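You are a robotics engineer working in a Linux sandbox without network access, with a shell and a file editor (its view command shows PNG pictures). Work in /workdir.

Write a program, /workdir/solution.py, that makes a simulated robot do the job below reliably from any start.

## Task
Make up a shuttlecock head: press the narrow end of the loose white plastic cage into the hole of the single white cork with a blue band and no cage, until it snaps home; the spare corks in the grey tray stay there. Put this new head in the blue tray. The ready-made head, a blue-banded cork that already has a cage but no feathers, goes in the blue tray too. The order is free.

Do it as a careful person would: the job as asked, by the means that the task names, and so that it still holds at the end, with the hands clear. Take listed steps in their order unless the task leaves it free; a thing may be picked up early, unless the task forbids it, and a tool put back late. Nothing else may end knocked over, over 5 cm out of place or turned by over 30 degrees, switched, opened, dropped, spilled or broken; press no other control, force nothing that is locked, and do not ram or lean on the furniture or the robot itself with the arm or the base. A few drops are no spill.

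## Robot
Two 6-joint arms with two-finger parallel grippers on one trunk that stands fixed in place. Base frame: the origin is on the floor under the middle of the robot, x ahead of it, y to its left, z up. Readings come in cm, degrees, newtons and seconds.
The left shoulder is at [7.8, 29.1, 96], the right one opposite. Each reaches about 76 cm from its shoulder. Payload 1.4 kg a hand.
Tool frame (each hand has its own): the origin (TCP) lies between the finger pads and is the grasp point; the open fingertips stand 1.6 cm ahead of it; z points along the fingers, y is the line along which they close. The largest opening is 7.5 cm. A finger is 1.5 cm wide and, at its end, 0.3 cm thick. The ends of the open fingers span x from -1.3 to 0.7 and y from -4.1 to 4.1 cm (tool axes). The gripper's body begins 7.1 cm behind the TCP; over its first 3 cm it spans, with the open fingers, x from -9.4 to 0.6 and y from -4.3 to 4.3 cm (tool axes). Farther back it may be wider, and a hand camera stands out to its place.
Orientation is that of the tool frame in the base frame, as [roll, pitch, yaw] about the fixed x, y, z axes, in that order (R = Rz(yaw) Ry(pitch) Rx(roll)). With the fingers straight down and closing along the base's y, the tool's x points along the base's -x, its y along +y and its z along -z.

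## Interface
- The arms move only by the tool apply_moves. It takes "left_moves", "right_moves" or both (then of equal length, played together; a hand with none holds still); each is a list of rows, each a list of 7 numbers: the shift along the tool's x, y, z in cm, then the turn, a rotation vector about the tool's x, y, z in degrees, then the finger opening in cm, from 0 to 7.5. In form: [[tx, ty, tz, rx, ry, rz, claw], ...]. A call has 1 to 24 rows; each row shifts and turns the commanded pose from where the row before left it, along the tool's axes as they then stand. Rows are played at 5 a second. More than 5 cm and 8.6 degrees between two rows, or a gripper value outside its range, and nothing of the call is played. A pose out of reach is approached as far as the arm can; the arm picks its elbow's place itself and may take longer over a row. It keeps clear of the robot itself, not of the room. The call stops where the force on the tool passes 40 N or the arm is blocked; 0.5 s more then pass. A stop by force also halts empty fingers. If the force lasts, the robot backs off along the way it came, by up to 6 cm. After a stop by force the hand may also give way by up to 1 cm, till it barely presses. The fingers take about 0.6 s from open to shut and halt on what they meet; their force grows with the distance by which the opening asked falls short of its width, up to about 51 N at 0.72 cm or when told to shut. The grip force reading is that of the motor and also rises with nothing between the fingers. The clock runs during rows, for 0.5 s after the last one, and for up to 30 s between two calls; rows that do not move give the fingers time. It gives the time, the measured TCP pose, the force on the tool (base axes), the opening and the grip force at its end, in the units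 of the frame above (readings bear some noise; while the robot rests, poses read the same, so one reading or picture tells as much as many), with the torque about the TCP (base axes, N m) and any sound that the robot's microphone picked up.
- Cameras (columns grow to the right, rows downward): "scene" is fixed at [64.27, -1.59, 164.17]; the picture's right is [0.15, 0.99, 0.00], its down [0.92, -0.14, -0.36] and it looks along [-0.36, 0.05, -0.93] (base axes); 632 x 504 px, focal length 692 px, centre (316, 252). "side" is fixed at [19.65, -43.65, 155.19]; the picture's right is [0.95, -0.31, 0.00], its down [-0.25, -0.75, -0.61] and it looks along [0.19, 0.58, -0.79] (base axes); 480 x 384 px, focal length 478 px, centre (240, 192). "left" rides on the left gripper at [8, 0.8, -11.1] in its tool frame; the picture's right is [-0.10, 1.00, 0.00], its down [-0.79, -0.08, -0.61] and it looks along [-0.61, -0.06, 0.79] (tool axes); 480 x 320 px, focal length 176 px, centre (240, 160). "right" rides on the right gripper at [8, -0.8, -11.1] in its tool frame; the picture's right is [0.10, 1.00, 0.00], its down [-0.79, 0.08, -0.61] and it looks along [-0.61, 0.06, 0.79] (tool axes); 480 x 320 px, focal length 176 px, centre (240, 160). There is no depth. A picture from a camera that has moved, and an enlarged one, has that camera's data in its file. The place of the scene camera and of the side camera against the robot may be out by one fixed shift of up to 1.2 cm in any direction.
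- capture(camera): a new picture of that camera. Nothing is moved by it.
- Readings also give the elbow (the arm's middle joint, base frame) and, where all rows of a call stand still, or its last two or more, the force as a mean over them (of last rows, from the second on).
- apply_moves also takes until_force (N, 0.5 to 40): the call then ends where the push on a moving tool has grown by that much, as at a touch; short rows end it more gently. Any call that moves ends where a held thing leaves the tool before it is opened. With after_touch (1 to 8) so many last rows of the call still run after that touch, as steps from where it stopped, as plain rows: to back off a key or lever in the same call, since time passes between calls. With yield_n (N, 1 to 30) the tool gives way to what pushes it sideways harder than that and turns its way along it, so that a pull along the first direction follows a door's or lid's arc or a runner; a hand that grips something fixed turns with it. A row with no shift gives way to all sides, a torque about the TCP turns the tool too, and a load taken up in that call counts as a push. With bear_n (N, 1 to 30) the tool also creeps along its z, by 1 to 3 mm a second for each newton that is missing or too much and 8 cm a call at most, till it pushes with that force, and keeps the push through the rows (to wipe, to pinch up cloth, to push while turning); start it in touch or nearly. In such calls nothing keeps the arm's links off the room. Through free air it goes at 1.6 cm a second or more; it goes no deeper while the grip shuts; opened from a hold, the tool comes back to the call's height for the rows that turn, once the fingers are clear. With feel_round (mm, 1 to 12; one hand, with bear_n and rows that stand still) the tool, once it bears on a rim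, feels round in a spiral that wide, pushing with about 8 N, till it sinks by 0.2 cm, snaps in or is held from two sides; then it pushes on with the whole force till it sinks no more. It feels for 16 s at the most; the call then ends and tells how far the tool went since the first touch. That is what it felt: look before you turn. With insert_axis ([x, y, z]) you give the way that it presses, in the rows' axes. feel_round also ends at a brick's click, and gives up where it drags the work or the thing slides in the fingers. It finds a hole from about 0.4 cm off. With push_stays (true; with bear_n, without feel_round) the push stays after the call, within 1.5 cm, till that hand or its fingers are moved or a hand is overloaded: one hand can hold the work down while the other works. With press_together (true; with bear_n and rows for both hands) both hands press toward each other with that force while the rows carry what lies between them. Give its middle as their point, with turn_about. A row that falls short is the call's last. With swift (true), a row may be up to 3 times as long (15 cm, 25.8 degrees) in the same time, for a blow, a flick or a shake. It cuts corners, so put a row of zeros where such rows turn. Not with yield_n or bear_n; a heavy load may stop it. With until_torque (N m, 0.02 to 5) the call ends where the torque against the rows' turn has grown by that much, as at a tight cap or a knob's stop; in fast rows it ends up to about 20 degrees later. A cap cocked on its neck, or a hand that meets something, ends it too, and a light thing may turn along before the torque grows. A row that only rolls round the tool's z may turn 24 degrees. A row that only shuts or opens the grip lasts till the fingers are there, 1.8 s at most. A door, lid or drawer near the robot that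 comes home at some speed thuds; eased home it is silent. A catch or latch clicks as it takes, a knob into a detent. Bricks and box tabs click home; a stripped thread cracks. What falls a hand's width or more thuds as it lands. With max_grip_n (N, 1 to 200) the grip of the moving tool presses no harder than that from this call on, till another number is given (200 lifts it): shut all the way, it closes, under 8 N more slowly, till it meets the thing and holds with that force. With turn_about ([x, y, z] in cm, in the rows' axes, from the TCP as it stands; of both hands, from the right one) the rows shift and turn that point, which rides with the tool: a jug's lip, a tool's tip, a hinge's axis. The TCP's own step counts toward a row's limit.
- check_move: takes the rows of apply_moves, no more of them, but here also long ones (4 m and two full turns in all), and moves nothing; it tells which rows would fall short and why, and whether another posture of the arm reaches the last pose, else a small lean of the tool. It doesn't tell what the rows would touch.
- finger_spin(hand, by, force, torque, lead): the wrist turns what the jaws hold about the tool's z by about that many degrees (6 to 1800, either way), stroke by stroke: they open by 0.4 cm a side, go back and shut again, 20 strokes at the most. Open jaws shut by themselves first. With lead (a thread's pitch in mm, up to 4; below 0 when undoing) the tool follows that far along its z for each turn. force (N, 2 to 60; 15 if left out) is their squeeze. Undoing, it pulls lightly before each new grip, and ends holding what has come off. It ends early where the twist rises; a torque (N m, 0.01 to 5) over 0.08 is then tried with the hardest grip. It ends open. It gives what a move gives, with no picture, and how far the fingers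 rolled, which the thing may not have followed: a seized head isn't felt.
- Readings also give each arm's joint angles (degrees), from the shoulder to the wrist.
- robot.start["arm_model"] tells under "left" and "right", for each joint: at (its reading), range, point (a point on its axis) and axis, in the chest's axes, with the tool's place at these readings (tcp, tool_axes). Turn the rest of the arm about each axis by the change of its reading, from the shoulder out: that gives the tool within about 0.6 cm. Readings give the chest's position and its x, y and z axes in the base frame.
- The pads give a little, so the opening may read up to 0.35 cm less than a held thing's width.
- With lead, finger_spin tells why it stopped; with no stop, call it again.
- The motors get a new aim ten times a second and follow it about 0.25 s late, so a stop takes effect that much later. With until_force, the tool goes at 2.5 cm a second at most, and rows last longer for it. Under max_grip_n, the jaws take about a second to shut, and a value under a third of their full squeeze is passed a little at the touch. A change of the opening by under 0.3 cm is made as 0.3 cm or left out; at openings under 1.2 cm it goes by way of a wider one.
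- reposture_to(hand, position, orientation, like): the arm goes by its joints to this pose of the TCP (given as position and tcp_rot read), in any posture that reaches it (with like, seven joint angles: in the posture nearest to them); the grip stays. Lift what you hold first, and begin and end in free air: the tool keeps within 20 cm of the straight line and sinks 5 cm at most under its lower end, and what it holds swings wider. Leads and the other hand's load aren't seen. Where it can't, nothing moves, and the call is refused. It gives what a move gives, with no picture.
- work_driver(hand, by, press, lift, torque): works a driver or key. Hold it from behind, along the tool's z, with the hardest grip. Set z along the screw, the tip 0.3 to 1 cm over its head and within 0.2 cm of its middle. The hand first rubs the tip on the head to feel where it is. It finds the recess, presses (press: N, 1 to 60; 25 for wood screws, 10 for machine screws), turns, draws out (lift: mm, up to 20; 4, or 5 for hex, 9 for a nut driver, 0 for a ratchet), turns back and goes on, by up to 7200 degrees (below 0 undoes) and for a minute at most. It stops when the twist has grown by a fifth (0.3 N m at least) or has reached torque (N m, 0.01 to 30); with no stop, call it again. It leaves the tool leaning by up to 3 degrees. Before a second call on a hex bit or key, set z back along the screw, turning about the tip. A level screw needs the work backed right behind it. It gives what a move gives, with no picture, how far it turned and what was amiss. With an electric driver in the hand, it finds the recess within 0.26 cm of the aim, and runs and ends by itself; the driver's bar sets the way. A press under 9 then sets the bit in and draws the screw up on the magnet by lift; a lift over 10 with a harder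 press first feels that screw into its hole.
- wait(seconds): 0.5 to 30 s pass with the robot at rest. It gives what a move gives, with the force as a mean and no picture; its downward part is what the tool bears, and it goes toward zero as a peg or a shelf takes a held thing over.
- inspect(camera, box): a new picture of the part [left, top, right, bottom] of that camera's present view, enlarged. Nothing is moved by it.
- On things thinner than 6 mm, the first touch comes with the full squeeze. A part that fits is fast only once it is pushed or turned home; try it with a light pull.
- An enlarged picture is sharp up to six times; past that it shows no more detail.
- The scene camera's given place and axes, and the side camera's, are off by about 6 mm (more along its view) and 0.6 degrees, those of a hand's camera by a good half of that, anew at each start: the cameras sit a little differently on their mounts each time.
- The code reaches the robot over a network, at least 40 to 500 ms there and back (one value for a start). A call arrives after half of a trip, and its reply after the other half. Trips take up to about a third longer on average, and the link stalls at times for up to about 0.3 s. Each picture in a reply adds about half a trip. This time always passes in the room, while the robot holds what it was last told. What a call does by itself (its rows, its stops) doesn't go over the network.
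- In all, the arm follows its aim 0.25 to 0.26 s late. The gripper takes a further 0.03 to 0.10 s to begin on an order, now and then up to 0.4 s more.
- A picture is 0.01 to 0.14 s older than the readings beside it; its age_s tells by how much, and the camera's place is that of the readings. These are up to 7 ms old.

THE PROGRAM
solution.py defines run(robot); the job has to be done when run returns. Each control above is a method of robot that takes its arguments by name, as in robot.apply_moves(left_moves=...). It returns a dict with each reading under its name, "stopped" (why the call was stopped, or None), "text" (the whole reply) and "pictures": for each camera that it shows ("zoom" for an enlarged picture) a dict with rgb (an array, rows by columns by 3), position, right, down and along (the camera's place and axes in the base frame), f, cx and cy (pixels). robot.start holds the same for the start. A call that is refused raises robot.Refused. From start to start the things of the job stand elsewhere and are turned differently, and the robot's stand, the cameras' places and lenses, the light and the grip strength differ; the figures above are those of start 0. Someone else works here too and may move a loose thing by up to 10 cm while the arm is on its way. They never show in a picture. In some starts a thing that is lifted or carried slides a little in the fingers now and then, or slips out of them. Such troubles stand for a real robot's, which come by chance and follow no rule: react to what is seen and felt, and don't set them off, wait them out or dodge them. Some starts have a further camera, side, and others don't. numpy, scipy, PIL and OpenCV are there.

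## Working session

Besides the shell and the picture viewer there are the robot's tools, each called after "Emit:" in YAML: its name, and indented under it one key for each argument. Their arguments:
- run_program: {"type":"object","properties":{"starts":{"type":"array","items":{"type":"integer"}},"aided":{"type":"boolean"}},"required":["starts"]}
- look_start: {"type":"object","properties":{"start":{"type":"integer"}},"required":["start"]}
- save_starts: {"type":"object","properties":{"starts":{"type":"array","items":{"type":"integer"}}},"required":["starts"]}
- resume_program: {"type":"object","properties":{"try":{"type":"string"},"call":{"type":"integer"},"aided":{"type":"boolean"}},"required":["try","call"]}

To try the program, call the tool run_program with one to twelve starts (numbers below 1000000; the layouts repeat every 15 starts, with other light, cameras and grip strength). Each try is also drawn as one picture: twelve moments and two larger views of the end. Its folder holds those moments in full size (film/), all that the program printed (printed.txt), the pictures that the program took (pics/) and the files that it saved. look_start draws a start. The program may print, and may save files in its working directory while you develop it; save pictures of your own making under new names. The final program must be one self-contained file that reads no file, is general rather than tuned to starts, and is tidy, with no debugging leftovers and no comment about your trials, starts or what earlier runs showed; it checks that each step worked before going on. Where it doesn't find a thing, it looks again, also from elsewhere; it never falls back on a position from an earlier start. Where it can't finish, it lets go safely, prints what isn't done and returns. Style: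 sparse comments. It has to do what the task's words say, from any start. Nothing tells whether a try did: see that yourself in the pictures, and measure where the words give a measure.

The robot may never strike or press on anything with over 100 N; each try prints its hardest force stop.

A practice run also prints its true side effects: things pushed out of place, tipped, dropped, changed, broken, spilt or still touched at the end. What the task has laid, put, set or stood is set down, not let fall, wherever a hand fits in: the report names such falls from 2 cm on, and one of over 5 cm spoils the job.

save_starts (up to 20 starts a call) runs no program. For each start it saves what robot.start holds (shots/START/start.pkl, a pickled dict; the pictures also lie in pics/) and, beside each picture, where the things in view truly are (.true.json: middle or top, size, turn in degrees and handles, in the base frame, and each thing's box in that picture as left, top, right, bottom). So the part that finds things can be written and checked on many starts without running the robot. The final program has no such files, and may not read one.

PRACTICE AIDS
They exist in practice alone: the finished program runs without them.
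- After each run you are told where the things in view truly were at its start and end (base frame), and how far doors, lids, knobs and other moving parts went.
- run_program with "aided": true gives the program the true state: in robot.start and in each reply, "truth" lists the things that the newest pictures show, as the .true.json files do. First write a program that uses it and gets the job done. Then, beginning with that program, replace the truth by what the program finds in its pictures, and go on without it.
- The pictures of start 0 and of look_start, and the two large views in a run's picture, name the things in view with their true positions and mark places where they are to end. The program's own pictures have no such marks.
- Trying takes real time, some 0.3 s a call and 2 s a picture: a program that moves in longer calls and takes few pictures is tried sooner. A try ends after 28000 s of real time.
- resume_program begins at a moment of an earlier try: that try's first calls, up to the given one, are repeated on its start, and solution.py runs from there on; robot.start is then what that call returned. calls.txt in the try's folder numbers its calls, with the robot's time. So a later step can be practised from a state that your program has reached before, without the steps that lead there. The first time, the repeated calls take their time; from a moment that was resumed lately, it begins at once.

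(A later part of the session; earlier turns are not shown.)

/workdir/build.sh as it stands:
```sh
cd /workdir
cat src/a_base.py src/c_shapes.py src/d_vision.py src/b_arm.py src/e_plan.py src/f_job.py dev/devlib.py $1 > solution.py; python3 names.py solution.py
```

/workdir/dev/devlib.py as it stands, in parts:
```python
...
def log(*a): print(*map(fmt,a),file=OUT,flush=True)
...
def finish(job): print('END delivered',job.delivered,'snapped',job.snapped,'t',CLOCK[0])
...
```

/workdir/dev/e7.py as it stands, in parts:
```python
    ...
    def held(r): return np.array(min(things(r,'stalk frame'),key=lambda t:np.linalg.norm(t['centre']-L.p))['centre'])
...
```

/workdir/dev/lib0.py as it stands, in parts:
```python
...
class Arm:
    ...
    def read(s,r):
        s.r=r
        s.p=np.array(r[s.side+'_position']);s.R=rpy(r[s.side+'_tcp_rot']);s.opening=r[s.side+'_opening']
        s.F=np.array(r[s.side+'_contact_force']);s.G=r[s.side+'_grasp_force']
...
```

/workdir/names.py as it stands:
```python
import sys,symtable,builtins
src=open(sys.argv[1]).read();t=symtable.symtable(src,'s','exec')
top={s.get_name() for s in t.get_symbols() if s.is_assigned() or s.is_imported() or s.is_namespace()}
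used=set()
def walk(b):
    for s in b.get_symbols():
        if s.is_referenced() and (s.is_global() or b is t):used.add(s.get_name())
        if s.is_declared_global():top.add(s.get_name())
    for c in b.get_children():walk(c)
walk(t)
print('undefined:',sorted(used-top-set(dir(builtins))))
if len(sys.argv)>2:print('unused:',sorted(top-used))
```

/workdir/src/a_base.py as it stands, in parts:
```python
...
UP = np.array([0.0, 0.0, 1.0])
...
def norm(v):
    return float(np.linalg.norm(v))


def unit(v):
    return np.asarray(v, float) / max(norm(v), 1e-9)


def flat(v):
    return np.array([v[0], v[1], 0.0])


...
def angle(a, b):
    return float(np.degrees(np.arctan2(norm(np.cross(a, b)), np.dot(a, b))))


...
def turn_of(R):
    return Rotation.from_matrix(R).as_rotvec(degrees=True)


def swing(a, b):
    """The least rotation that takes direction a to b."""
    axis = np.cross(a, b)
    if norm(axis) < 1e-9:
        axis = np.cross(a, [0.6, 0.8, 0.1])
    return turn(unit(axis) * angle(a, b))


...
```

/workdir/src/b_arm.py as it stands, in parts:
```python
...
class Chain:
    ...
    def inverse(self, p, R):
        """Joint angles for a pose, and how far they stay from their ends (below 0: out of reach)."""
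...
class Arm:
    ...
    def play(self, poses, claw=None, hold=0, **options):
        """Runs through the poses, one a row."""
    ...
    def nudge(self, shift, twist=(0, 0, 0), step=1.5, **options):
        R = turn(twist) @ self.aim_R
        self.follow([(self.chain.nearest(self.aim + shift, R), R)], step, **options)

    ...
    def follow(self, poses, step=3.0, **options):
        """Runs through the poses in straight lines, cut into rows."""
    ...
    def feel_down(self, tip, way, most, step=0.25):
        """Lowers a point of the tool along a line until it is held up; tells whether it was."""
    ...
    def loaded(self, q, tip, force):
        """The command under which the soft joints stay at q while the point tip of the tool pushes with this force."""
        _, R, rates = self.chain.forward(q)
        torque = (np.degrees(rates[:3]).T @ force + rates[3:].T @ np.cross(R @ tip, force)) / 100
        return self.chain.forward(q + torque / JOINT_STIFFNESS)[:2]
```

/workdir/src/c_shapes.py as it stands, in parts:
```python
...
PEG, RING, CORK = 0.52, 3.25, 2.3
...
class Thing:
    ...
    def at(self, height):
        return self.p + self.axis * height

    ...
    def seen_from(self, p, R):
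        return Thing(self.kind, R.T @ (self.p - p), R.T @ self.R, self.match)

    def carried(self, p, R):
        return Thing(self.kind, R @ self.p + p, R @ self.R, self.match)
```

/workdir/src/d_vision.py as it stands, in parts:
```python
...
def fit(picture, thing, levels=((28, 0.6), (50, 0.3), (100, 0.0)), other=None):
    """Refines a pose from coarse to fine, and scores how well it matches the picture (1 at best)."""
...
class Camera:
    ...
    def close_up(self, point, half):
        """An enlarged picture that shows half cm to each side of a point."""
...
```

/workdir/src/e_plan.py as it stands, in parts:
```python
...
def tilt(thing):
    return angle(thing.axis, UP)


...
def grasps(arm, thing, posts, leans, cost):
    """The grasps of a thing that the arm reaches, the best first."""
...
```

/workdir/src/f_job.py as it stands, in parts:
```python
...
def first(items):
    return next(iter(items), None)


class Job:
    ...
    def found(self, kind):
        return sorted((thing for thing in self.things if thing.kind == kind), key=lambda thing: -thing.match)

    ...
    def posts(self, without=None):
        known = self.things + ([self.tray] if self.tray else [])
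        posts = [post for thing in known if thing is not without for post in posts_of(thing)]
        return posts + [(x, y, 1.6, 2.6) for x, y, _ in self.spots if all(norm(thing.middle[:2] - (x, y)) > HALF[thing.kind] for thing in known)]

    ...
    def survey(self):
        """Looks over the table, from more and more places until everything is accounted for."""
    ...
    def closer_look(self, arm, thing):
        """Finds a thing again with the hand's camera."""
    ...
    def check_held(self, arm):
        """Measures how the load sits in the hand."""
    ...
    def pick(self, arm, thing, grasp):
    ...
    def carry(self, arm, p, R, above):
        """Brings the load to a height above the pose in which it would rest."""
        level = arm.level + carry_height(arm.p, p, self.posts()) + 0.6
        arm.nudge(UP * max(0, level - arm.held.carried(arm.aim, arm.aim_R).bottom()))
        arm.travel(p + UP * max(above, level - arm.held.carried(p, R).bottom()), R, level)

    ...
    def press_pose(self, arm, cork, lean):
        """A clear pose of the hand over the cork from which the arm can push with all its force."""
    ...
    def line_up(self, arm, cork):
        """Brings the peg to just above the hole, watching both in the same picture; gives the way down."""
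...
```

Emit:
run_program:
  starts: [0,3]
  aided: true

```text
start 0: the program crashed; ended at 40 s after 26 calls; force stops 0; side effects: frame is still touched; picture: runs/013_start0/film.png
truly, at the start (base frame, cm): blue-banded cork middle [52.7, 9.5, 76.1], turned 122.0 degrees; heads tray middle [37.2, -15.8, 76.7], turned 20.0 degrees; head cork middle [57.3, 16.1, 76.3], turned 84.0 degrees; stalk frame middle [45.0, 20.0, 77.0], turned -90.0 degrees; stalk frame middle [57.6, 18.7, 76.6], turned 84.0 degrees; clear tape roll middle [57.7, -0.2, 75.7], turned -90.0 degrees; feather middle [61.9, -17.0, 75.2], turned -98.0 degrees; feather middle [46.7, 48.0, 76.1], turned -140.0 degrees; feather middle [47.7, 48.1, 76.2], turned -145.0 degrees; feather middle [46.0, 48.3, 75.2], turned -170.0 degrees; bare cork middle [64.4, 4.5, 76.3], turned -90.0 degrees; feather middle [63.5, -16.7, 75.3], turned -85.0 degrees; black-banded cork middle [65.4, 10.1, 76.2], turned -31.0 degrees
truly, at the end (base frame, cm): blue-banded cork middle [52.7, 9.5, 76.1], turned 122.0 degrees; heads tray middle [37.2, -15.8, 76.7], turned 20.0 degrees; head cork middle [57.3, 16.1, 76.3], turned 84.0 degrees; stalk frame middle [52.9, 10.3, 84.4], turned -99.0 degrees; stalk frame middle [57.6, 18.7, 76.6], turned 84.0 degrees; clear tape roll middle [57.7, -0.2, 75.7], turned -90.0 degrees; black-banded cork middle [65.4, 10.1, 76.2], turned -31.0 degrees; bare cork middle [64.4, 4.5, 76.3], turned -90.0 degrees; white feather middle [78.8, 3.0, 78.0], turned -100.0 degrees; white feather middle [78.6, 2.9, 77.2], turned -100.0 degrees; white feather middle [79.1, 3.1, 78.6], turned -100.0 degrees; white feather middle [79.6, 3.1, 79.0], turned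 -100.0 degrees; white feather middle [80.4, 2.9, 79.0], turned -100.0 degrees; white feather middle [79.5, 2.2, 75.5], turned -100.0 degrees; marked shuttlecock middle [81.3, 6.2, 76.3], turned -100.0 degrees; white feather middle [80.3, 2.0, 75.4], turned -100.0 degrees
Traceback (most recent call last):
  File "solution.py", line 1197, in run
    arm.follow([(g + rise * UP, R)], 1.5)
    ~~~~~~~~~~^^^^^^^^^^^^^^^^^^^^^^^^^^^
  File "solution.py", line 610, in follow
    self.play(rows, **options)
    ~~~~~~~~~^^^^^^^^^^^^^^^^^
  File "solution.py", line 575, in play
    raise Setback(f"the {self.side} arm stopped: {reply['stopped'] or 'out of reach'}")
<run_path>.Setback: the left arm stopped: out of reach

start 3: the program ran to its end; ended at 105 s after 73 calls; force stops 0; side effects: frame is still touched; picture: runs/013_start3/film.png
truly, at the start (base frame, cm): blue-banded cork middle [41.6, 8.1, 76.1], turned 46.0 degrees; heads tray middle [36.7, -20.3, 76.7], turned 37.0 degrees; head cork middle [57.3, 11.1, 76.3], turned 84.0 degrees; stalk frame middle [45.0, 15.0, 77.0], turned -90.0 degrees; stalk frame middle [57.6, 13.7, 76.6], turned 84.0 degrees; clear tape roll middle [57.7, -5.2, 75.7], turned -90.0 degrees; feather middle [46.7, 43.0, 76.1], turned -140.0 degrees; feather middle [47.7, 43.1, 76.2], turned -145.0 degrees; feather middle [61.9, -22.0, 75.2], turned -98.0 degrees; feather middle [46.0, 43.3, 75.2], turned -170.0 degrees; feather middle [46.2, 45.0, 75.2], turned -172.0 degrees; feather middle [63.5, -21.7, 75.3], turned -85.0 degrees; black-banded cork middle [65.4, 5.1, 76.2], turned -31.0 degrees; feather middle [50.0, 43.8, 75.9], turned 173.0 degrees; cork band middle [66.1, 4.6, 76.4], turned -31.0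 degrees; feather middle [44.1, 47.5, 76.1], turned -122.0 degrees
truly, at the end (base frame, cm): blue-banded cork middle [41.6, 8.1, 76.1], turned 46.0 degrees; heads tray middle [36.7, -20.3, 76.7], turned 37.0 degrees; head cork middle [57.3, 11.1, 76.3], turned 84.0 degrees; stalk frame middle [41.2, 6.9, 81.4], turned -99.0 degrees; stalk frame middle [57.6, 13.7, 76.6], turned 84.0 degrees; clear tape roll middle [57.7, -5.2, 75.7], turned -90.0 degrees; black-banded cork middle [65.4, 5.1, 76.2], turned -31.0 degrees; bare cork middle [64.4, -0.5, 76.3], turned -90.0 degrees; cork band middle [66.1, 4.6, 76.4], turned -31.0 degrees; feather middle [46.7, 43.0, 76.1], turned -140.0 degrees; feather middle [47.7, 43.1, 76.2], turned -145.0 degrees; feather middle [46.0, 43.3, 75.2], turned -170.0 degrees; feather middle [61.9, -22.0, 75.2], turned -98.0 degrees; feather middle [63.5, -21.7, 75.3], turned -85.0 degrees; feather middle [50.0, 43.8, 75.9], turned 173.0 degrees; feather middle [46.2, 45.0, 75.2], turned -172.0 degrees
END delivered 0 snapped False t 104.9
```

```bash
cd /workdir && grep EXP runs/013_start3/log.txt | cut -c1-230
```

```text
EXP 2.50 0.40 0 miss [ 0.2  -0.03  0.48] dq [-0.18 -0.83  0.25 -0.21 -0.2  -0.34]
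EXP 2.50 0.40 0 miss [ 0.37 -0.15  0.58] dq [-0.18 -0.64 -0.36 -0.   -0.21 -0.34]
EXP 2.50 0.40 0 miss [ 0.12 -0.16  0.48] dq [ 0.01 -0.71  0.04 -0.04 -0.19 -0.05]
EXP 2.50 0.40 0 miss [ 0.14 -0.12  0.43] dq [-0.04 -0.68  0.1  -0.12 -0.19 -0.2 ]
EXP 2.50 0.40 0.50 miss [ 0.19 -0.19  0.61] dq [ 0.   -0.86 -0.03 -0.01 -0.2  -0.16]
EXP 2.50 0.40 1.00 miss [ 0.25 -0.07  0.6 ] dq [-0.17 -0.92  0.13 -0.1  -0.2  -0.33]
EXP 2.50 0.40 1.00 miss [ 0.19 -0.11  0.56] dq [-0.08 -0.94  0.26 -0.21 -0.2  -0.25]
EXP 2.50 1.00 0 miss [ 0.07 -0.08  0.27] dq [-0.04 -0.55  0.28 -0.23 -0.18 -0.1 ]
EXP 2.50 1.00 0 miss [-0.03 -0.01  0.19] dq [-0.05 -0.67  0.69 -0.42 -0.18 -0.11]
EXP 2.50 1.00 0 miss [-0.12  0.04  0.14] dq [-0.02 -0.63  0.76 -0.33 -0.18 -0.18]
EXP 2.50 1.00 0 miss [0.13 0.04 0.46] dq [-0.2  -0.94  0.49 -0.25 -0.2  -0.36]
EXP 2.50 1.00 0.50 miss [ 0.07 -0.21  0.66] dq [ 0.08 -1.25  0.53 -0.3  -0.18  0.12]
EXP 2.50 1.00 1.00 miss [ 0.03 -0.2   0.63] dq [ 0.11 -1.32  0.74 -0.42 -0.19 -0.05]
EXP 2.50 1.00 1.00 miss [-0.01 -0.45  0.56] dq [ 0.4  -0.92  0.2  -0.2  -0.17  0.34]
EXP 1.50 0.25 0 miss [-0.05 -0.03  0.11] dq [-0.   -0.38  0.4  -0.22 -0.18 -0.16]
EXP 1.50 0.25 0 miss [-0.07 -0.07  0.16] dq [ 0.06 -0.4   0.31 -0.11 -0.18 -0.2 ]
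EXP 1.50 0.25 0 miss [-0.01  0.02  0.08] dq [-0.07 -0.1  -0.    0.1  -0.18 -0.24]
EXP 1.50 0.25 0 miss [ 0.18 -0.07  0.54] dq [-0.12 -0.88  0.18 -0.11 -0.2  -0.29]
EXP 1.50 0.25 0.50 miss [ 0.02 -0.16  0.48] dq [ 0.09 -0.67 -0.01  0.17 -0.18 -0.08]
EXP 1.50 0.25 1.00 miss [ 0.1  -0.05  0.74] dq [-0.09 -1.34  0.54 -0.1  -0.2  -0.25]
EXP 1.50 0.25 1.00 miss [0.17 0.01 0.62] dq [-0.19 -1.07  0.34 -0.06 -0.21 -0.45]
```

```bash
cd /workdir && cat > dev/e9.py <<'EOF'

def snapped(arm): return any("snap" in s for s in arm.heard)

def look_pair(arm, cork):
    cage = arm.held.carried(arm.p, arm.R)
    picture = arm.camera.close_up(cage.at(0.3), 4.0)
    cage = fit(picture, cage, ((50, 0.3), (100, 0.0)))
    if cage.match > 0.6: arm.held = cage.seen_from(arm.p, arm.R)
    out = []
    for guess in (Thing("cork", cage.at(-0.1), cage.R), cork):
        c = fit(picture, guess, ((50, 0.4), (100, 0.0)), other=cage)
        rel = c.seen_from(cage.p, cage.R)
        out.append(f"rel {rel.p} tilt {tilt(rel):.0f} m{c.match:.2f}")
    log('PAIR', f'cage m{cage.match:.2f} held {arm.held.axis} {arm.held.at(RING)}', *out)

def run(robot):
    job = Job(robot)
    job.survey()
    cork, cage = job.found("cork")[0], job.found("cage")[0]
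    arm = job.arms[0]
    for lean in range(4, 17, 3):
        R = job.press_pose(arm, cork, lean)
        if R is not None: break
    grasp = first(grasps(arm, cage, job.posts(cage), [lean], lambda g: norm(turn_of(g.R @ R.T)) / 60))
    job.pick(arm, cage, grasp)
    R = swing(R @ arm.held.axis, arm.R @ arm.held.axis) @ R
    p = flat(cork.p) + UP * (arm.level + CORK) - R @ arm.held.at(-PEG)
    job.carry(arm, p, R, 3.0)
    job.check_held(arm)
    cork = job.closer_look(arm, cork)
    R = swing(arm.R @ arm.held.axis, cork.axis) @ arm.R
    p = cork.p - R @ arm.held.at(-PEG)
    arm.nudge(p + 2.0 * cork.axis - arm.p, turn_of(R @ arm.R.T), step=0.8)
    way, gap, aside = job.line_up(arm, cork)
    tip = arm.held.at(-PEG)
    t0 = arm.p + arm.R @ tip + aside + way * gap
    def state(what):
        gone = arm.p + arm.R @ tip - t0
        log('STATE', what, 'depth', float(gone @ way), 'aside', gone - way * (gone @ way), snapped(arm))
    arm.feel_down(tip, way, gap + PEG + 0.3, step=0.2)
    state('touch')
    look_pair(arm, cork)
    R0 = arm.R
    lag = 0 * arm.chain.q0
    def q_now():
        gone = arm.p + arm.R @ tip - t0
        aside = gone - way * (gone @ way)
        return arm.chain.inverse(t0 + way * (gone @ way) - 0.5 * aside - R0 @ tip, R0)[0]
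    for force in (4, 6, 8, 10):
        if snapped(arm): break
        arm.follow([arm.loaded(q_now(), tip, way * force)], 0.4)
        state(force)
    look_pair(arm, cork)
    q = q_now()
    arm.follow([arm.loaded(q, tip, way * 0)], 0.8)
    home = arm.p
    for step in (1.0, 1.5, 2.0, 3.0, 4.0):
        arm.follow([(home - way * 2.2, R0)], 1.0)
        look_pair(arm, cork)
        if snapped(arm): break
        a = arm.aim
        n = max(1, int(round(2.2 / step)))
        rows = [(a + (home - a) * (i + 1) / n, R0) for i in range(n)]
        q = arm.chain.inverse(home, R0)[0]
        m = max(1, int(round(3 / step)))
        ramp = [arm.loaded(q, tip, way * 8 * (i + 1) / m) for i in range(m)]
        if step >= 3: rows = rows[:0] if step > 3 else rows
        arm.play(rows + ramp + ramp[-1:] + [(home, R0)]) if step <= 3 else arm.play([arm.loaded(q, tip, way * 6)] * 2 + [(home, R0)])
        state(f'tap {step}')
    finish(job)
EOF
bash build.sh dev/e9.py
```

```text
undefined: []
```

Emit:
run_program:
  starts: [3,8]
  aided: true

```text
start 3: the program ran to its end; ended at 85 s after 76 calls; force stops 0; side effects: frame is still touched; picture: runs/014_start3/film.png
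truly, at the start (base frame, cm): blue-banded cork middle [41.6, 8.1, 76.1], turned 46.0 degrees; heads tray middle [36.7, -20.3, 76.7], turned 37.0 degrees; head cork middle [57.3, 11.1, 76.3], turned 84.0 degrees; stalk frame middle [45.0, 15.0, 77.0], turned -90.0 degrees; stalk frame middle [57.6, 13.7, 76.6], turned 84.0 degrees; clear tape roll middle [57.7, -5.2, 75.7], turned -90.0 degrees; feather middle [46.7, 43.0, 76.1], turned -140.0 degrees; feather middle [47.7, 43.1, 76.2], turned -145.0 degrees; feather middle [61.9, -22.0, 75.2], turned -98.0 degrees; feather middle [46.0, 43.3, 75.2], turned -170.0 degrees; feather middle [46.2, 45.0, 75.2], turned -172.0 degrees; feather middle [63.5, -21.7, 75.3], turned -85.0 degrees; black-banded cork middle [65.4, 5.1, 76.2], turned -31.0 degrees; feather middle [50.0, 43.8, 75.9], turned 173.0 degrees; cork band middle [66.1, 4.6, 76.4], turned -31.0 degrees; feather middle [44.1, 47.5, 76.1], turned -122.0 degrees
truly, at the end (base frame, cm): blue-banded cork middle [40.9, 8.6, 76.2], turned 56.0 degrees; heads tray middle [36.7, -20.3, 76.7], turned 37.0 degrees; head cork middle [57.3, 11.1, 76.3], turned 84.0 degrees; stalk frame middle [41.7, 7.9, 79.0], turned -97.0 degrees; stalk frame middle [57.6, 13.7, 76.6], turned 84.0 degrees; clear tape roll middle [57.7, -5.2, 75.7], turned -90.0 degrees; black-banded cork middle [65.4, 5.1, 76.2], turned -31.0 degrees; bare cork middle [64.4, -0.5, 76.3], turned -90.0 degrees; cork band middle [66.1, 4.6, 76.4], turned -31.0 degrees; feather middle [46.7, 43.0, 76.1], turned -140.0 degrees; feather middle [47.7, 43.1, 76.2], turned -145.0 degrees; feather middle [46.0, 43.3, 75.2], turned -170.0 degrees; feather middle [50.0, 43.8, 75.9], turned 173.0 degrees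; feather middle [46.2, 45.0, 75.2], turned -172.0 degrees; feather middle [61.9, -22.0, 75.2], turned -98.0 degrees; feather middle [50.2, 44.9, 75.7], turned -177.0 degrees
END delivered 0 snapped False t 85.0

start 8: the program ran to its end; ended at 72 s after 76 calls; force stops 0; side effects: frame is still touched; picture: runs/014_start8/film.png
truly, at the start (base frame, cm): blue-banded cork middle [30.8, 3.1, 76.1], turned 76.0 degrees; heads tray middle [45.2, -22.9, 76.7], turned 175.0 degrees; head cork middle [52.3, 16.1, 76.3], turned 84.0 degrees; stalk frame middle [40.0, 20.0, 77.0], turned -90.0 degrees; clear tape roll middle [52.7, -0.2, 75.7], turned -90.0 degrees; stalk frame middle [52.6, 18.7, 76.6], turned 84.0 degrees; feather middle [56.9, -17.0, 75.2], turned -98.0 degrees; feather middle [58.5, -16.7, 75.3], turned -85.0 degrees; bare cork middle [59.4, 4.5, 76.3], turned -90.0 degrees; feather middle [41.7, 48.0, 76.1], turned -140.0 degrees; feather middle [42.7, 48.1, 76.2], turned -145.0 degrees; feather middle [41.0, 48.3, 75.2], turned -170.0 degrees; black-banded cork middle [60.4, 10.1, 76.2], turned -31.0 degrees; cork band middle [61.1, 9.6, 76.4], turned -31.0 degrees; feather middle [41.2, 50.0, 75.2], turned -172.0 degrees; feather middle [45.0, 48.8, 75.9], turned 173.0 degrees
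truly, at the end (base frame, cm): blue-banded cork middle [30.2, 3.5, 76.1], turned 78.0 degrees; heads tray middle [45.2, -22.9, 76.7], turned 175.0 degrees; head cork middle [52.3, 16.1, 76.3], turned 84.0 degrees; stalk frame middle [31.0, 2.8, 79.0], turned -92.0 degrees; clear tape roll middle [52.7, -0.2, 75.7], turned -90.0 degrees; stalk frame middle [52.6, 18.7, 76.6], turned 84.0 degrees; bare cork middle [59.4, 4.5, 76.3], turned -90.0 degrees; black-banded cork middle [60.4, 10.1, 76.2], turned -31.0 degrees; cork band middle [61.1, 9.6, 76.4], turned -31.0 degrees; feather middle [56.9, -17.0, 75.2], turned -98.0 degrees; feather middle [58.5, -16.7, 75.3], turned -85.0 degrees; round label middle [67.4, -9.3, 75.3], turned -95.0 degrees; loose cork band middle [67.0, -14.1, 75.3], turned -85.0 degrees; white feather middle [73.6, 2.9, 77.2], turned -100.0 degrees; white feather middle [73.8, 3.0, 78.0], turned -100.0 degrees; white feather middle [73.6, 2.7, 76.4], turned -100.0 degrees
END delivered 0 snapped False t 71.8
```

```bash
cd /workdir && for s in 3 8; do echo == $s; sed -n '/closer <cork/,$p' runs/014_start$s/log.txt | sed -E 's/head \[[^;]*; //; s/stal \[(57.6|52.6), 1[38].7, 76.6\] y84 t81;? ?//' | cut -c1-200 | head -90; done
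```

```text
== 3
  closer <cork [41.28  7.09 76.91] t2 y94 m0.98>
    [37.1] l p[41.15  6.87 83.9 ] lag[-0.03 -0.43  0.58] Fz1.4 o3.78  
      truth: blue [41.6, 8.1, 76.1] y46 t0; stal [41.5, 7.2, 81.5] y-99 t1; 
  line gap 2.27 aside [ 0.26  0.79 -0.03] twist [ 0.38 -0.11  0.01] m 0.94 0.97
    [38.7] l p[41.39  7.83 83.15] lag[-0.04 -0.22  0.36] Fz1.7 o3.78  
      truth: blue [41.6, 8.1, 76.1] y46 t0; stal [41.7, 8.2, 80.8] y-99 t1; 
  line gap 1.51 aside [ 0.03 -0.17  0.01] twist [ 0.03  0.13 -0.  ] m 0.91 0.93
    [40.4] l p[41.53  7.69 82.91] lag[ 0.06 -0.17  0.61] Fz1.3 o3.78  
      truth: blue [41.6, 8.1, 76.1] y46 t0; stal [41.9, 8.1, 80.6] y-99 t1; 
  line gap 1.32 aside [-0.19 -0.03  0.  ] twist [ 0.42  0.53 -0.02] m 0.91 0.94
    [42.1] l p[41.3   7.74 82.18] lag[-0.02 -0.05  0.38] Fz1.3 o3.78  
      truth: blue [41.6, 8.1, 76.1] y46 t0; stal [41.6, 8.2, 79.8] y-99 t2; 
  line gap 0.58 aside [ 0.01 -0.16  0.01] twist [ 0.01 -0.01  0.  ] m 0.91 0.87
    [43.7] l p[41.25  7.67 82.09] lag[-0.08  0.01  0.51] Fz1.6 o3.78  
      truth: blue [41.6, 8.1, 76.1] y46 t0; stal [41.7, 8.2, 79.7] y-99 t2; 
  line gap 0.47 aside [-0.02 -0.16  0.01] twist [-0.09  0.26 -0.01] m 0.89 0.87
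    [45.3] l p[41.2   7.67 81.89] lag[-0.11  0.14  0.43] Fz0.1 o3.78  
      truth: blue [41.6, 8.1, 76.1] y46 t0; stal [41.6, 8.2, 79.6] y-99 t2; 
  line gap 0.33 aside [ 0.02 -0.2   0.01] twist [-0.02  0.54 -0.02] m 0.89 0.83
    [46.9] l p[41.3   7.6  81.87] lag[-0.01  0.22  0.38] Fz0.8 o3.78  
      truth: blue [41.6, 8.1, 76.1] y46 t0; stal [41.7, 8.2, 79.5] y-99 t2; 
  line gap 0.28 aside [-0.08 -0.14  0.  ] twist [-0.05  0.29 -0.01] m 0.90 0.86
    [48.5] l p[41.28  7.51 81.9 ] lag[0.03 0.23 0.33] Fz0.1 o3.78  
      truth: blue [41.6, 8.1, 76.1] y46 t0; stal [41.7, 8.1, 79.5] y-99 t2; 
  line gap 0.35 aside [-0.05 -0.07  0.  ] twist [-0.09 -0.07  0.  ] m 0.89 0.87
    [50.3] l p[41.31  7.5  81.81] lag[0.06 0.23 0.44] Fz-0.1 o3.78  
    [51.2] l p[41.4   7.43 81.67] lag[0.17 0.18 0.5 ] Fz1.3 o3.78  
    [52.1] l p[41.46  7.37 81.64] lag[0.3  0.11 0.67] Fz2.3 o3.78  
    [53.0] l p[41.46  7.35 81.62] lag[0.4  0.05 0.85] Fz1.7 o3.78  
    [53.9] l p[41.21  7.37 81.23] lag[0.25 0.02 0.66] Fz0.3 o3.78  
    [54.8] l p[41.25  7.38 81.21] lag[ 0.26 -0.    0.85] Fz3.7 o3.78  
    [55.7] l p[41.25  7.38 81.19] lag[ 0.25 -0.03  1.03] Fz4.3 o3.78  
STATE touch depth 0.38 aside [ 0.04 -0.   -0.  ] False
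      truth: blue [41.7, 8.0, 76.2] y51 t2; stal [41.7, 8.0, 78.9] y-99 t2; 
PAIR cage m0.93 held [-0.01 -0.   -1.  ] [ 0.02 -0.02  0.22] rel [ 0.11 -0.02 -0.22] tilt 1 m0.77 rel [ 0.1  -0.02 -0.21] tilt 1 m0.77
    [57.8] l p[41.25  7.38 81.19] lag[ 0.26 -0.09  1.02] Fz4.7 o3.78  
STATE 4 depth 0.38 aside [ 0.04 -0.   -0.  ] False
    [58.9] l p[41.24  7.4  81.11] lag[ 0.38 -0.13  1.48] Fz6.4 o3.78  
STATE 6 depth 0.46 aside [ 0.03  0.02 -0.  ] False
    [60.0] l p[41.23  7.42 81.06] lag[ 0.49 -0.15  2.03] Fz7.5 o3.78  
STATE 8 depth 0.51 aside [ 0.02  0.05 -0.  ] False
    [61.1] l p[41.22  7.37 81.07] lag[ 0.6  -0.25  2.61] Fz10.1 o3.78  
STATE 10 depth 0.50 aside [ 0.01 -0.01  0.  ] False
PAIR cage m0.93 held [-0.01 -0.01 -1.  ] [ 0.02 -0.02  0.23] rel [ 0.09 -0.01 -0.17] tilt 1 m0.76 rel [ 0.08 -0.01 -0.15] tilt 1 m0.76
    [63.7] l p[41.27  7.4  81.28] lag[0.06 0.04 0.21] Fz0.8 o3.78  
    [65.0] l p[40.88  7.71 82.66] lag[-0.39  0.24 -0.82] Fz-2.0 o3.78  
      truth: blue [41.4, 8.2, 76.2] y51 t0; stal [41.3, 8.2, 80.2] y-99 t3; 
PAIR cage m0.91 held [-0.01 -0.01 -1.  ] [-0.02 -0.01  0.28] rel [ 0.22 -0.11 -0.68] tilt 14 m-0.14 rel [ 0.22 -0.11 -0.69] tilt 14 m-0.14
    [68.3] l p[41.28  7.42 81.48] lag[0.01 0.02 0.2 ] Fz-0.3 o3.77  
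STATE tap 1.0 depth 0.09 aside [ 0.07  0.02 -0.  ] False
    [69.6] l p[40.84  7.7  82.61] lag[-0.43  0.23 -0.87] Fz-2.5 o3.77  
      truth: blue [41.3, 8.2, 76.1] y54 t28; stal [41.3, 8.2, 80.2] y-98 t2; 
PAIR cage m0.81 held [-0.  0. -1.] [-0.04 -0.01  0.24] rel [ 0.75 -0.33 -1.82] tilt 26 m0.84 rel [ 0.67 -0.48 -2.36] tilt 19 m0.34
    [72.7] l p[41.34  7.47 81.84] lag[0.07 0.07 0.56] Fz0.4 o3.76  
STATE tap 1.5 depth -0.27 aside [ 0.14  0.05 -0.  ] False
    [74.0] l p[40.96  7.68 82.58] lag[-0.31  0.21 -0.9 ] Fz-1.8 o3.76  
      truth: blue [41.3, 8.3, 76.1] y55 t28; stal [41.4, 8.1, 80.2] y-98 t2; 
PAIR cage m0.94 held [-0.01 -0.   -1.  ] [-0.04 -0.01  0.21] rel [ 0.53 -0.21 -1.7 ] tilt 26 m0.90 rel [ 0.36 -0.22 -1.99] tilt 9 m-0.15
    [77.0] l p[41.44  7.25 81.4 ] lag[ 0.17 -0.15  0.12] Fz-0.4 o3.76  
STATE tap 2.0 depth 0.17 aside [ 0.28 -0.17  0.01] False
    [78.3] l p[40.91  7.77 82.59] lag[-0.36  0.3  -0.89] Fz-2.1 o3.76  
      truth: blue [41.2, 8.4, 76.2] y54 t28; stal [41.3, 8.2, 80.2] y-98 t2; 
PAIR cage m0.95 held [-0.01  0.   -1.  ] [-0.04 -0.01  0.23] rel [ 0.51 -0.15 -1.71] tilt 25 m0.90 rel [ 0.49 -0.14 -1.66] tilt 25 m0.90
    [81.2] l p[41.24  7.35 81.39] lag[-0.03 -0.05  0.11] Fz-0.5 o3.76  
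STATE tap 3.0 depth 0.18 aside [ 0.04 -0.05  0.  ] False
    [82.5] l p[40.78  7.73 82.42] lag[-0.49  0.26 -1.06] Fz-3.1 o3.76  
      truth: blue [41.1, 8.6, 76.2] y55 t28; stal [41.2, 8.2, 80.0] y-97 t2; 
PAIR cage m0.93 held [-0.01  0.01 -1.  ] [-0.06 -0.01  0.22] rel [ 0.54  0.05 -1.62] tilt 26 m0.90 rel [ 0.63 -0.23 -1.32] tilt 17 m0.31
    [85.0] l p[41.26  7.36 81.35] lag[-0.01 -0.04  0.07] Fz-0.6 o3.75  
STATE tap 4.0 depth 0.22 aside [ 0.05 -0.03  0.  ] False
== 8
  closer <cork [30.4  2.6 76.9] t0 y105 m0.98>
    [32.3] l p[30.32  3.17 83.41] lag[0.03 0.32 0.35] Fz-0.8 o3.81  
      truth: blue [30.8, 3.1, 76.1] y76 t0; stal [30.9, 3.4, 81.4] y-92 t2; 
  line gap 2.02 aside [-0.2  -0.46  0.  ] twist [-0.36  0.57 -0.  ] m 0.94 0.94
    [33.5] l p[30.23  2.68 82.95] lag[0.1  0.27 0.38] Fz0.5 o3.81  
      truth: blue [30.8, 3.1, 76.1] y76 t0; stal [30.8, 2.9, 80.9] y-92 t2; 
  line gap 1.63 aside [-0.01  0.05 -0.  ] twist [ 0.01  0.12 -0.  ] m 0.93 0.94
    [34.8] l p[30.46  2.42 82.6 ] lag[ 0.34 -0.03  0.53] Fz1.2 o3.81  
      truth: blue [30.8, 3.1, 76.1] y76 t0; stal [31.1, 2.7, 80.6] y-92 t1; 
  line gap 1.31 aside [-0.24  0.31 -0.  ] twist [ 0.45  0.48 -0.01] m 0.94 0.95
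    [36.0] l p[30.22  2.58 82.08] lag[ 0.31 -0.15  0.51] Fz1.8 o3.81  
      truth: blue [30.8, 3.1, 76.1] y76 t0; stal [30.8, 2.8, 80.1] y-92 t2; 
  line gap 0.84 aside [ 0.01  0.18 -0.  ] twist [ 0.12 -0.19  0.  ] m 0.91 0.92
    [37.3] l p[30.17  2.74 81.76] lag[ 0.24 -0.11  0.45] Fz-0.2 o3.81  
      truth: blue [30.8, 3.1, 76.1] y76 t0; stal [30.7, 2.9, 79.8] y-92 t2; 
  line gap 0.58 aside [ 0.11  0.09 -0.  ] twist [ 0.38 -0.14 -0.  ] m 0.91 0.89
    [38.4] l p[30.16  2.83 81.56] lag[ 0.14 -0.09  0.49] Fz0.9 o3.81  
      truth: blue [30.8, 3.1, 76.1] y76 t0; stal [30.7, 3.0, 79.6] y-92 t2; 
  line gap 0.33 aside [ 0.15  0.08 -0.  ] twist [ 0.56 -0.27 -0.  ] m 0.92 0.85
    [39.6] l p[30.28  2.87 81.5 ] lag[ 0.15 -0.13  0.41] Fz1.7 o3.81  
      truth: blue [30.8, 3.1, 76.1] y76 t0; stal [30.7, 3.0, 79.5] y-91 t2; 
  line gap 0.22 aside [ 0.08  0.08 -0.  ] twist [ 0.61 -0.19 -0.  ] m 0.92 0.84
    [40.8] l p[30.33  2.92 81.5 ] lag[ 0.13 -0.14  0.28] Fz1.4 o3.81  
      truth: blue [30.8, 3.1, 76.1] y76 t0; stal [30.8, 3.1, 79.5] y-91 t2; 
  line gap 0.23 aside [ 0.03  0.01 -0.  ] twist [ 0.29 -0.01 -0.  ] m 0.91 0.84
    [42.1] l p[30.38  2.89 81.47] lag[ 0.18 -0.17  0.46] Fz2.0 o3.81  
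    [42.8] l p[30.25  3.06 81.3 ] lag[0.09 0.   0.49] Fz0.6 o3.81  
    [43.6] l p[30.12  3.15 81.17] lag[-0.06  0.18  0.56] Fz2.1 o3.81  
    [44.4] l p[30.46  2.73 80.88] lag[ 0.19 -0.11  0.47] Fz2.9 o3.81  
    [45.1] l p[30.45  2.74 80.82] lag[ 0.25 -0.17  0.61] Fz2.8 o3.81  
    [45.9] l p[30.46  2.73 80.81] lag[ 0.33 -0.25  0.81] Fz3.7 o3.81  
    [46.6] l p[30.46  2.72 80.79] lag[ 0.4  -0.33  0.99] Fz5.3 o3.81  
    [47.4] l p[30.45  2.73 80.79] lag[ 0.46 -0.39  1.18] Fz5.4 o3.81  
STATE touch depth 0.47 aside [ 0.11 -0.17  0.  ] False
      truth: blue [30.9, 2.8, 76.2] y86 t1; stal [31.0, 2.8, 78.9] y-92 t1; 
PAIR cage m0.94 held [-0.02 -0.02 -1.  ] [-0.15 -0.   -0.16] rel [ 0.07 -0.04 -0.18] tilt 1 m0.76 rel [ 0.08 -0.04 -0.19] tilt 1 m0.76
    [49.0] l p[30.47  2.79 80.82] lag[ 0.35 -0.46  0.88] Fz5.3 o3.81  
STATE 4 depth 0.44 aside [ 0.15 -0.13 -0.  ] False
    [49.7] l p[30.45  2.81 80.77] lag[ 0.42 -0.53  1.17] Fz7.0 o3.81  
STATE 6 depth 0.49 aside [ 0.14 -0.11 -0.  ] False
    [50.7] l p[30.43  2.79 80.74] lag[ 0.48 -0.68  1.59] Fz7.8 o3.81  
STATE 8 depth 0.52 aside [ 0.12 -0.13  0.  ] False
    [51.7] l p[30.43  2.81 80.72] lag[ 0.56 -0.8   2.  ] Fz10.0 o3.81  
STATE 10 depth 0.54 aside [ 0.12 -0.11 -0.  ] False
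      truth: blue [30.9, 2.9, 76.1] y86 t1; stal [30.9, 2.9, 78.9] y-92 t1; 
PAIR cage m0.94 held [-0.02 -0.02 -1.  ] [-0.16 -0.   -0.14] rel [ 0.08 -0.03 -0.18] tilt 1 m0.76 rel [ 0.08 -0.03 -0.18] tilt 1 m0.76
    [53.4] l p[30.37  2.82 80.85] lag[ 0.1  -0.15  0.16] Fz1.2 o3.81  
    [54.6] l p[30.15  3.15 82.4 ] lag[-0.23  0.32 -0.65] Fz-2.6 o3.81  
      truth: blue [30.9, 3.1, 76.2] y87 t8; stal [30.6, 3.2, 80.4] y-92 t2; 
PAIR cage m0.93 held [-0.01 -0.03 -1.  ] [-0.21 -0.01 -0.06] rel [ 0.28 -0.69 -1.6 ] tilt 17 m-0.06 rel [-0.02 -0.45 -1.49] tilt 11 m0.87
    [57.6] l p[30.47  2.63 81.14] lag[ 0.1  -0.19  0.29] Fz0.6 o3.81  
STATE tap 1.0 depth 0.12 aside [ 0.17 -0.31  0.  ] False
    [58.8] l p[30.15  3.1  82.33] lag[-0.23  0.27 -0.72] Fz-2.4 o3.81  
      truth: blue [30.7, 3.1, 76.1] y85 t0; stal [30.6, 3.2, 80.3] y-91 t2; 
PAIR cage m0.93 held [-0.02 -0.02 -1.  ] [-0.21 -0.   -0.08] rel [ 0.13 -0.15 -0.81] tilt 21 m-0.16 rel [ 0.15 -0.11 -1.63] tilt 2 m0.90
    [61.5] l p[30.41  2.74 81.06] lag[ 0.04 -0.08  0.21] Fz-1.1 o3.81  
STATE tap 1.5 depth 0.20 aside [ 0.08 -0.17  0.  ] False
    [62.6] l p[30.21  3.07 82.39] lag[-0.17  0.24 -0.66] Fz-2.9 o3.81  
      truth: blue [30.6, 3.3, 76.2] y79 t28; stal [30.7, 3.2, 80.4] y-91 t2; 
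PAIR cage m0.95 held [-0.02 -0.02 -1.  ] [-0.21 -0.01 -0.09] rel [ 0.46 -0.3  -1.77] tilt 25 m0.89 rel [-0.01  0.2  -1.09] tilt 5 m-0.10
    [65.1] l p[30.62  2.58 80.93] lag[ 0.25 -0.24  0.08] Fz0.4 o3.81  
STATE tap 2.0 depth 0.33 aside [ 0.33 -0.35  0.  ] False
    [66.3] l p[30.2   3.04 82.46] lag[-0.18  0.21 -0.59] Fz-2.3 o3.81  
      truth: blue [30.2, 3.4, 76.2] y78 t28; stal [30.7, 3.2, 80.4] y-91 t2; 
PAIR cage m0.96 held [-0.01 -0.02 -1.  ] [-0.21 -0.01 -0.09] rel [ 0.08 -0.14 -0.68] tilt 21 m-0.09 rel [ 0.08 -0.22 -1.98] tilt 27 m0.93
    [68.6] l p[30.6   2.58 80.9 ] lag[ 0.23 -0.24  0.05] Fz-2.0 o3.81  
STATE tap 3.0 depth 0.36 aside [ 0.3  -0.34  0.  ] False
    [69.8] l p[30.21  3.08 82.4 ] lag[-0.17  0.25 -0.65] Fz-1.4 o3.81  
      truth: blue [30.2, 3.5, 76.2] y78 t28; stal [30.7, 3.2, 80.4] y-92 t2; 
PAIR cage m0.96 held [-0.02 -0.03 -1.  ] [-0.22 -0.01 -0.1 ] rel [-0.02 -0.21 -0.83] tilt 25 m-0.10 rel [-0.08 -0.21 -1.84] tilt 26 m0.94
    [71.8] l p[30.43  2.68 80.94] lag[ 0.06 -0.14  0.09] Fz0.2 o3.79  
STATE tap 4.0 depth 0.32 aside [ 0.1  -0.23  0.  ] False
```

```bash
cd /workdir && python3 - <<'EOF'
s=open('dev/e9.py').read()
i=s.index("    look_pair(arm, cork)\n    R0 = arm.R")
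s=s[:i]+'''    look_pair(arm, cork)
    q0 = arm.chain.inverse(arm.p, arm.R)[0]
    p0, R0 = arm.p, arm.R
    def press(force, side=0.0, n=3):
        axis = arm.R @ arm.held.axis
        depth = (p0 - arm.p) @ axis
        q = arm.chain.inverse(p0 - axis * depth, R0)[0]
        q[3:] = arm.chain.inverse(arm.p, arm.R)[0][3:]
        x = unit(np.cross(arm.R[:, 1], axis))
        arm.follow([arm.loaded(q, arm.held.at(-CORK), -axis * force + x * side)], 0.5)
        log('PRESS', force, side, 'gone', arm.p - p0, 'rot', turn_of(arm.R @ R0.T), 'F', arm.reply['left_contact_force'], 'M', arm.reply['left_moment'], snapped(arm))
    for force in range(5, 23, 2):
        if snapped(arm): break
        press(force)
        if force % 4 == 1: look_pair(arm, cork)
    look_pair(arm, cork)
    press(9)
    for side in (1, -1, 2, -2, 3, -3, 4, -4, 5, -5):
        a0 = arm.held.axis
        press(9, side)
        look_pair(arm, cork)
        press(9)
        if angle(a0, arm.held.axis) > 5: break
    press(0)
    finish(job)
'''
s=s.replace("""    for guess in (Thing("cork", cage.at(-0.1), cage.R), cork):""","""    for guess in (Thing("cork", cage.at(-0.1), cage.R),):""").replace("held {arm.held.axis}","held {np.degrees(arm.held.axis[:2])}")
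open('dev/e10.py','w').write(s)
EOF
bash build.sh dev/e10.py
```

```text
undefined: []
```

Emit:
run_program:
  starts: [3,0]
  aided: true

```text
start 3: the program ran to its end; ended at 92 s after 84 calls; force stops 0; side effects: frame is still touched; picture: runs/015_start3/film.png
truly, at the start (base frame, cm): blue-banded cork middle [41.6, 8.1, 76.1], turned 46.0 degrees; heads tray middle [36.7, -20.3, 76.7], turned 37.0 degrees; head cork middle [57.3, 11.1, 76.3], turned 84.0 degrees; stalk frame middle [45.0, 15.0, 77.0], turned -90.0 degrees; stalk frame middle [57.6, 13.7, 76.6], turned 84.0 degrees; clear tape roll middle [57.7, -5.2, 75.7], turned -90.0 degrees; feather middle [46.7, 43.0, 76.1], turned -140.0 degrees; feather middle [47.7, 43.1, 76.2], turned -145.0 degrees; feather middle [61.9, -22.0, 75.2], turned -98.0 degrees; feather middle [46.0, 43.3, 75.2], turned -170.0 degrees; feather middle [46.2, 45.0, 75.2], turned -172.0 degrees; feather middle [63.5, -21.7, 75.3], turned -85.0 degrees; black-banded cork middle [65.4, 5.1, 76.2], turned -31.0 degrees; feather middle [50.0, 43.8, 75.9], turned 173.0 degrees; cork band middle [66.1, 4.6, 76.4], turned -31.0 degrees; feather middle [44.1, 47.5, 76.1], turned -122.0 degrees
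truly, at the end (base frame, cm): blue-banded cork middle [41.9, 7.8, 76.2], turned 50.0 degrees; heads tray middle [36.7, -20.3, 76.7], turned 37.0 degrees; head cork middle [57.3, 11.1, 76.3], turned 84.0 degrees; stalk frame middle [42.1, 7.7, 78.8], turned -95.0 degrees; stalk frame middle [57.6, 13.7, 76.6], turned 84.0 degrees; clear tape roll middle [57.7, -5.2, 75.7], turned -90.0 degrees; black-banded cork middle [65.4, 5.1, 76.2], turned -31.0 degrees; bare cork middle [64.4, -0.5, 76.3], turned -90.0 degrees; cork band middle [66.1, 4.6, 76.4], turned -31.0 degrees; feather middle [46.7, 43.0, 76.1], turned -140.0 degrees; feather middle [47.7, 43.1, 76.2], turned -145.0 degrees; feather middle [46.0, 43.3, 75.2], turned -170.0 degrees; feather middle [61.9, -22.0, 75.2], turned -98.0 degrees; feather middle [50.0, 43.8, 75.9], turned 173.0 degrees; feather middle [46.2, 45.0, 75.2], turned -172.0 degrees; feather middle [63.5, -21.7, 75.3], turned -85.0 degrees
END delivered 0 snapped False t 91.5

start 0: the program crashed; ended at 81 s after 67 calls; force stops 1, the hardest at 79 N; side effects: frame is still touched; picture: runs/015_start0/film.png
truly, at the start (base frame, cm): blue-banded cork middle [52.7, 9.5, 76.1], turned 122.0 degrees; heads tray middle [37.2, -15.8, 76.7], turned 20.0 degrees; head cork middle [57.3, 16.1, 76.3], turned 84.0 degrees; stalk frame middle [45.0, 20.0, 77.0], turned -90.0 degrees; stalk frame middle [57.6, 18.7, 76.6], turned 84.0 degrees; clear tape roll middle [57.7, -0.2, 75.7], turned -90.0 degrees; feather middle [61.9, -17.0, 75.2], turned -98.0 degrees; feather middle [46.7, 48.0, 76.1], turned -140.0 degrees; feather middle [47.7, 48.1, 76.2], turned -145.0 degrees; feather middle [46.0, 48.3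, 75.2], turned -170.0 degrees; bare cork middle [64.4, 4.5, 76.3], turned -90.0 degrees; feather middle [63.5, -16.7, 75.3], turned -85.0 degrees; black-banded cork middle [65.4, 10.1, 76.2], turned -31.0 degrees
truly, at the end (base frame, cm): blue-banded cork middle [49.4, 11.3, 76.2], turned 96.0 degrees; heads tray middle [37.2, -15.8, 76.7], turned 20.0 degrees; head cork middle [57.3, 16.1, 76.3], turned 84.0 degrees; stalk frame middle [53.0, 10.2, 76.8], turned -111.0 degrees; stalk frame middle [57.6, 18.7, 76.6], turned 84.0 degrees; clear tape roll middle [57.7, -0.2, 75.7], turned -90.0 degrees; black-banded cork middle [65.4, 10.1, 76.2], turned -31.0 degrees; bare cork middle [64.4, 4.5, 76.3], turned -90.0 degrees; white feather middle [78.6, 2.9, 77.2], turned -100.0 degrees; white feather middle [78.8, 3.0, 78.0], turned -100.0 degrees; white feather middle [79.1, 3.1, 78.6], turned -100.0 degrees; white feather middle [79.6, 3.1, 79.0], turned -100.0 degrees; white feather middle [79.5, 2.2, 75.5], turned -100.0 degrees; white feather middle [80.4, 2.9, 79.0], turned -100.0 degrees; white feather middle [80.3, 2.0, 75.4], turned -100.0 degrees; marked shuttlecock middle [81.3, 6.2, 76.3], turned -100.0 degrees
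Traceback (most recent call last):
  File "solution.py", line 1228, in run
    press(force)
    ~~~~~^^^^^^^
  File "solution.py", line 1224, in press
    arm.follow([arm.loaded(q, arm.held.at(-CORK), -axis * force + x * side)], 0.5)
    ~~~~~~~~~~^^^^^^^^^^^^^^^^^^^^^^^^^^^^^^^^^^^^^^^^^^^^^^^^^^^^^^^^^^^^^^^^^^^^
  File "solution.py", line 610, in follow
    self.play(rows, **options)
    ~~~~~~~~~^^^^^^^^^^^^^^^^^
  File "solution.py", line 575, in play
    raise Setback(f"the {self.side} arm stopped: {reply['stopped'] or 'out of reach'}")
<run_path>.Setback: the left arm stopped: stopped in row 3 (left hand): the force on the tool passed its limit at 79 N (the readings are from after the stop); the commanded pose is now the measured one
```

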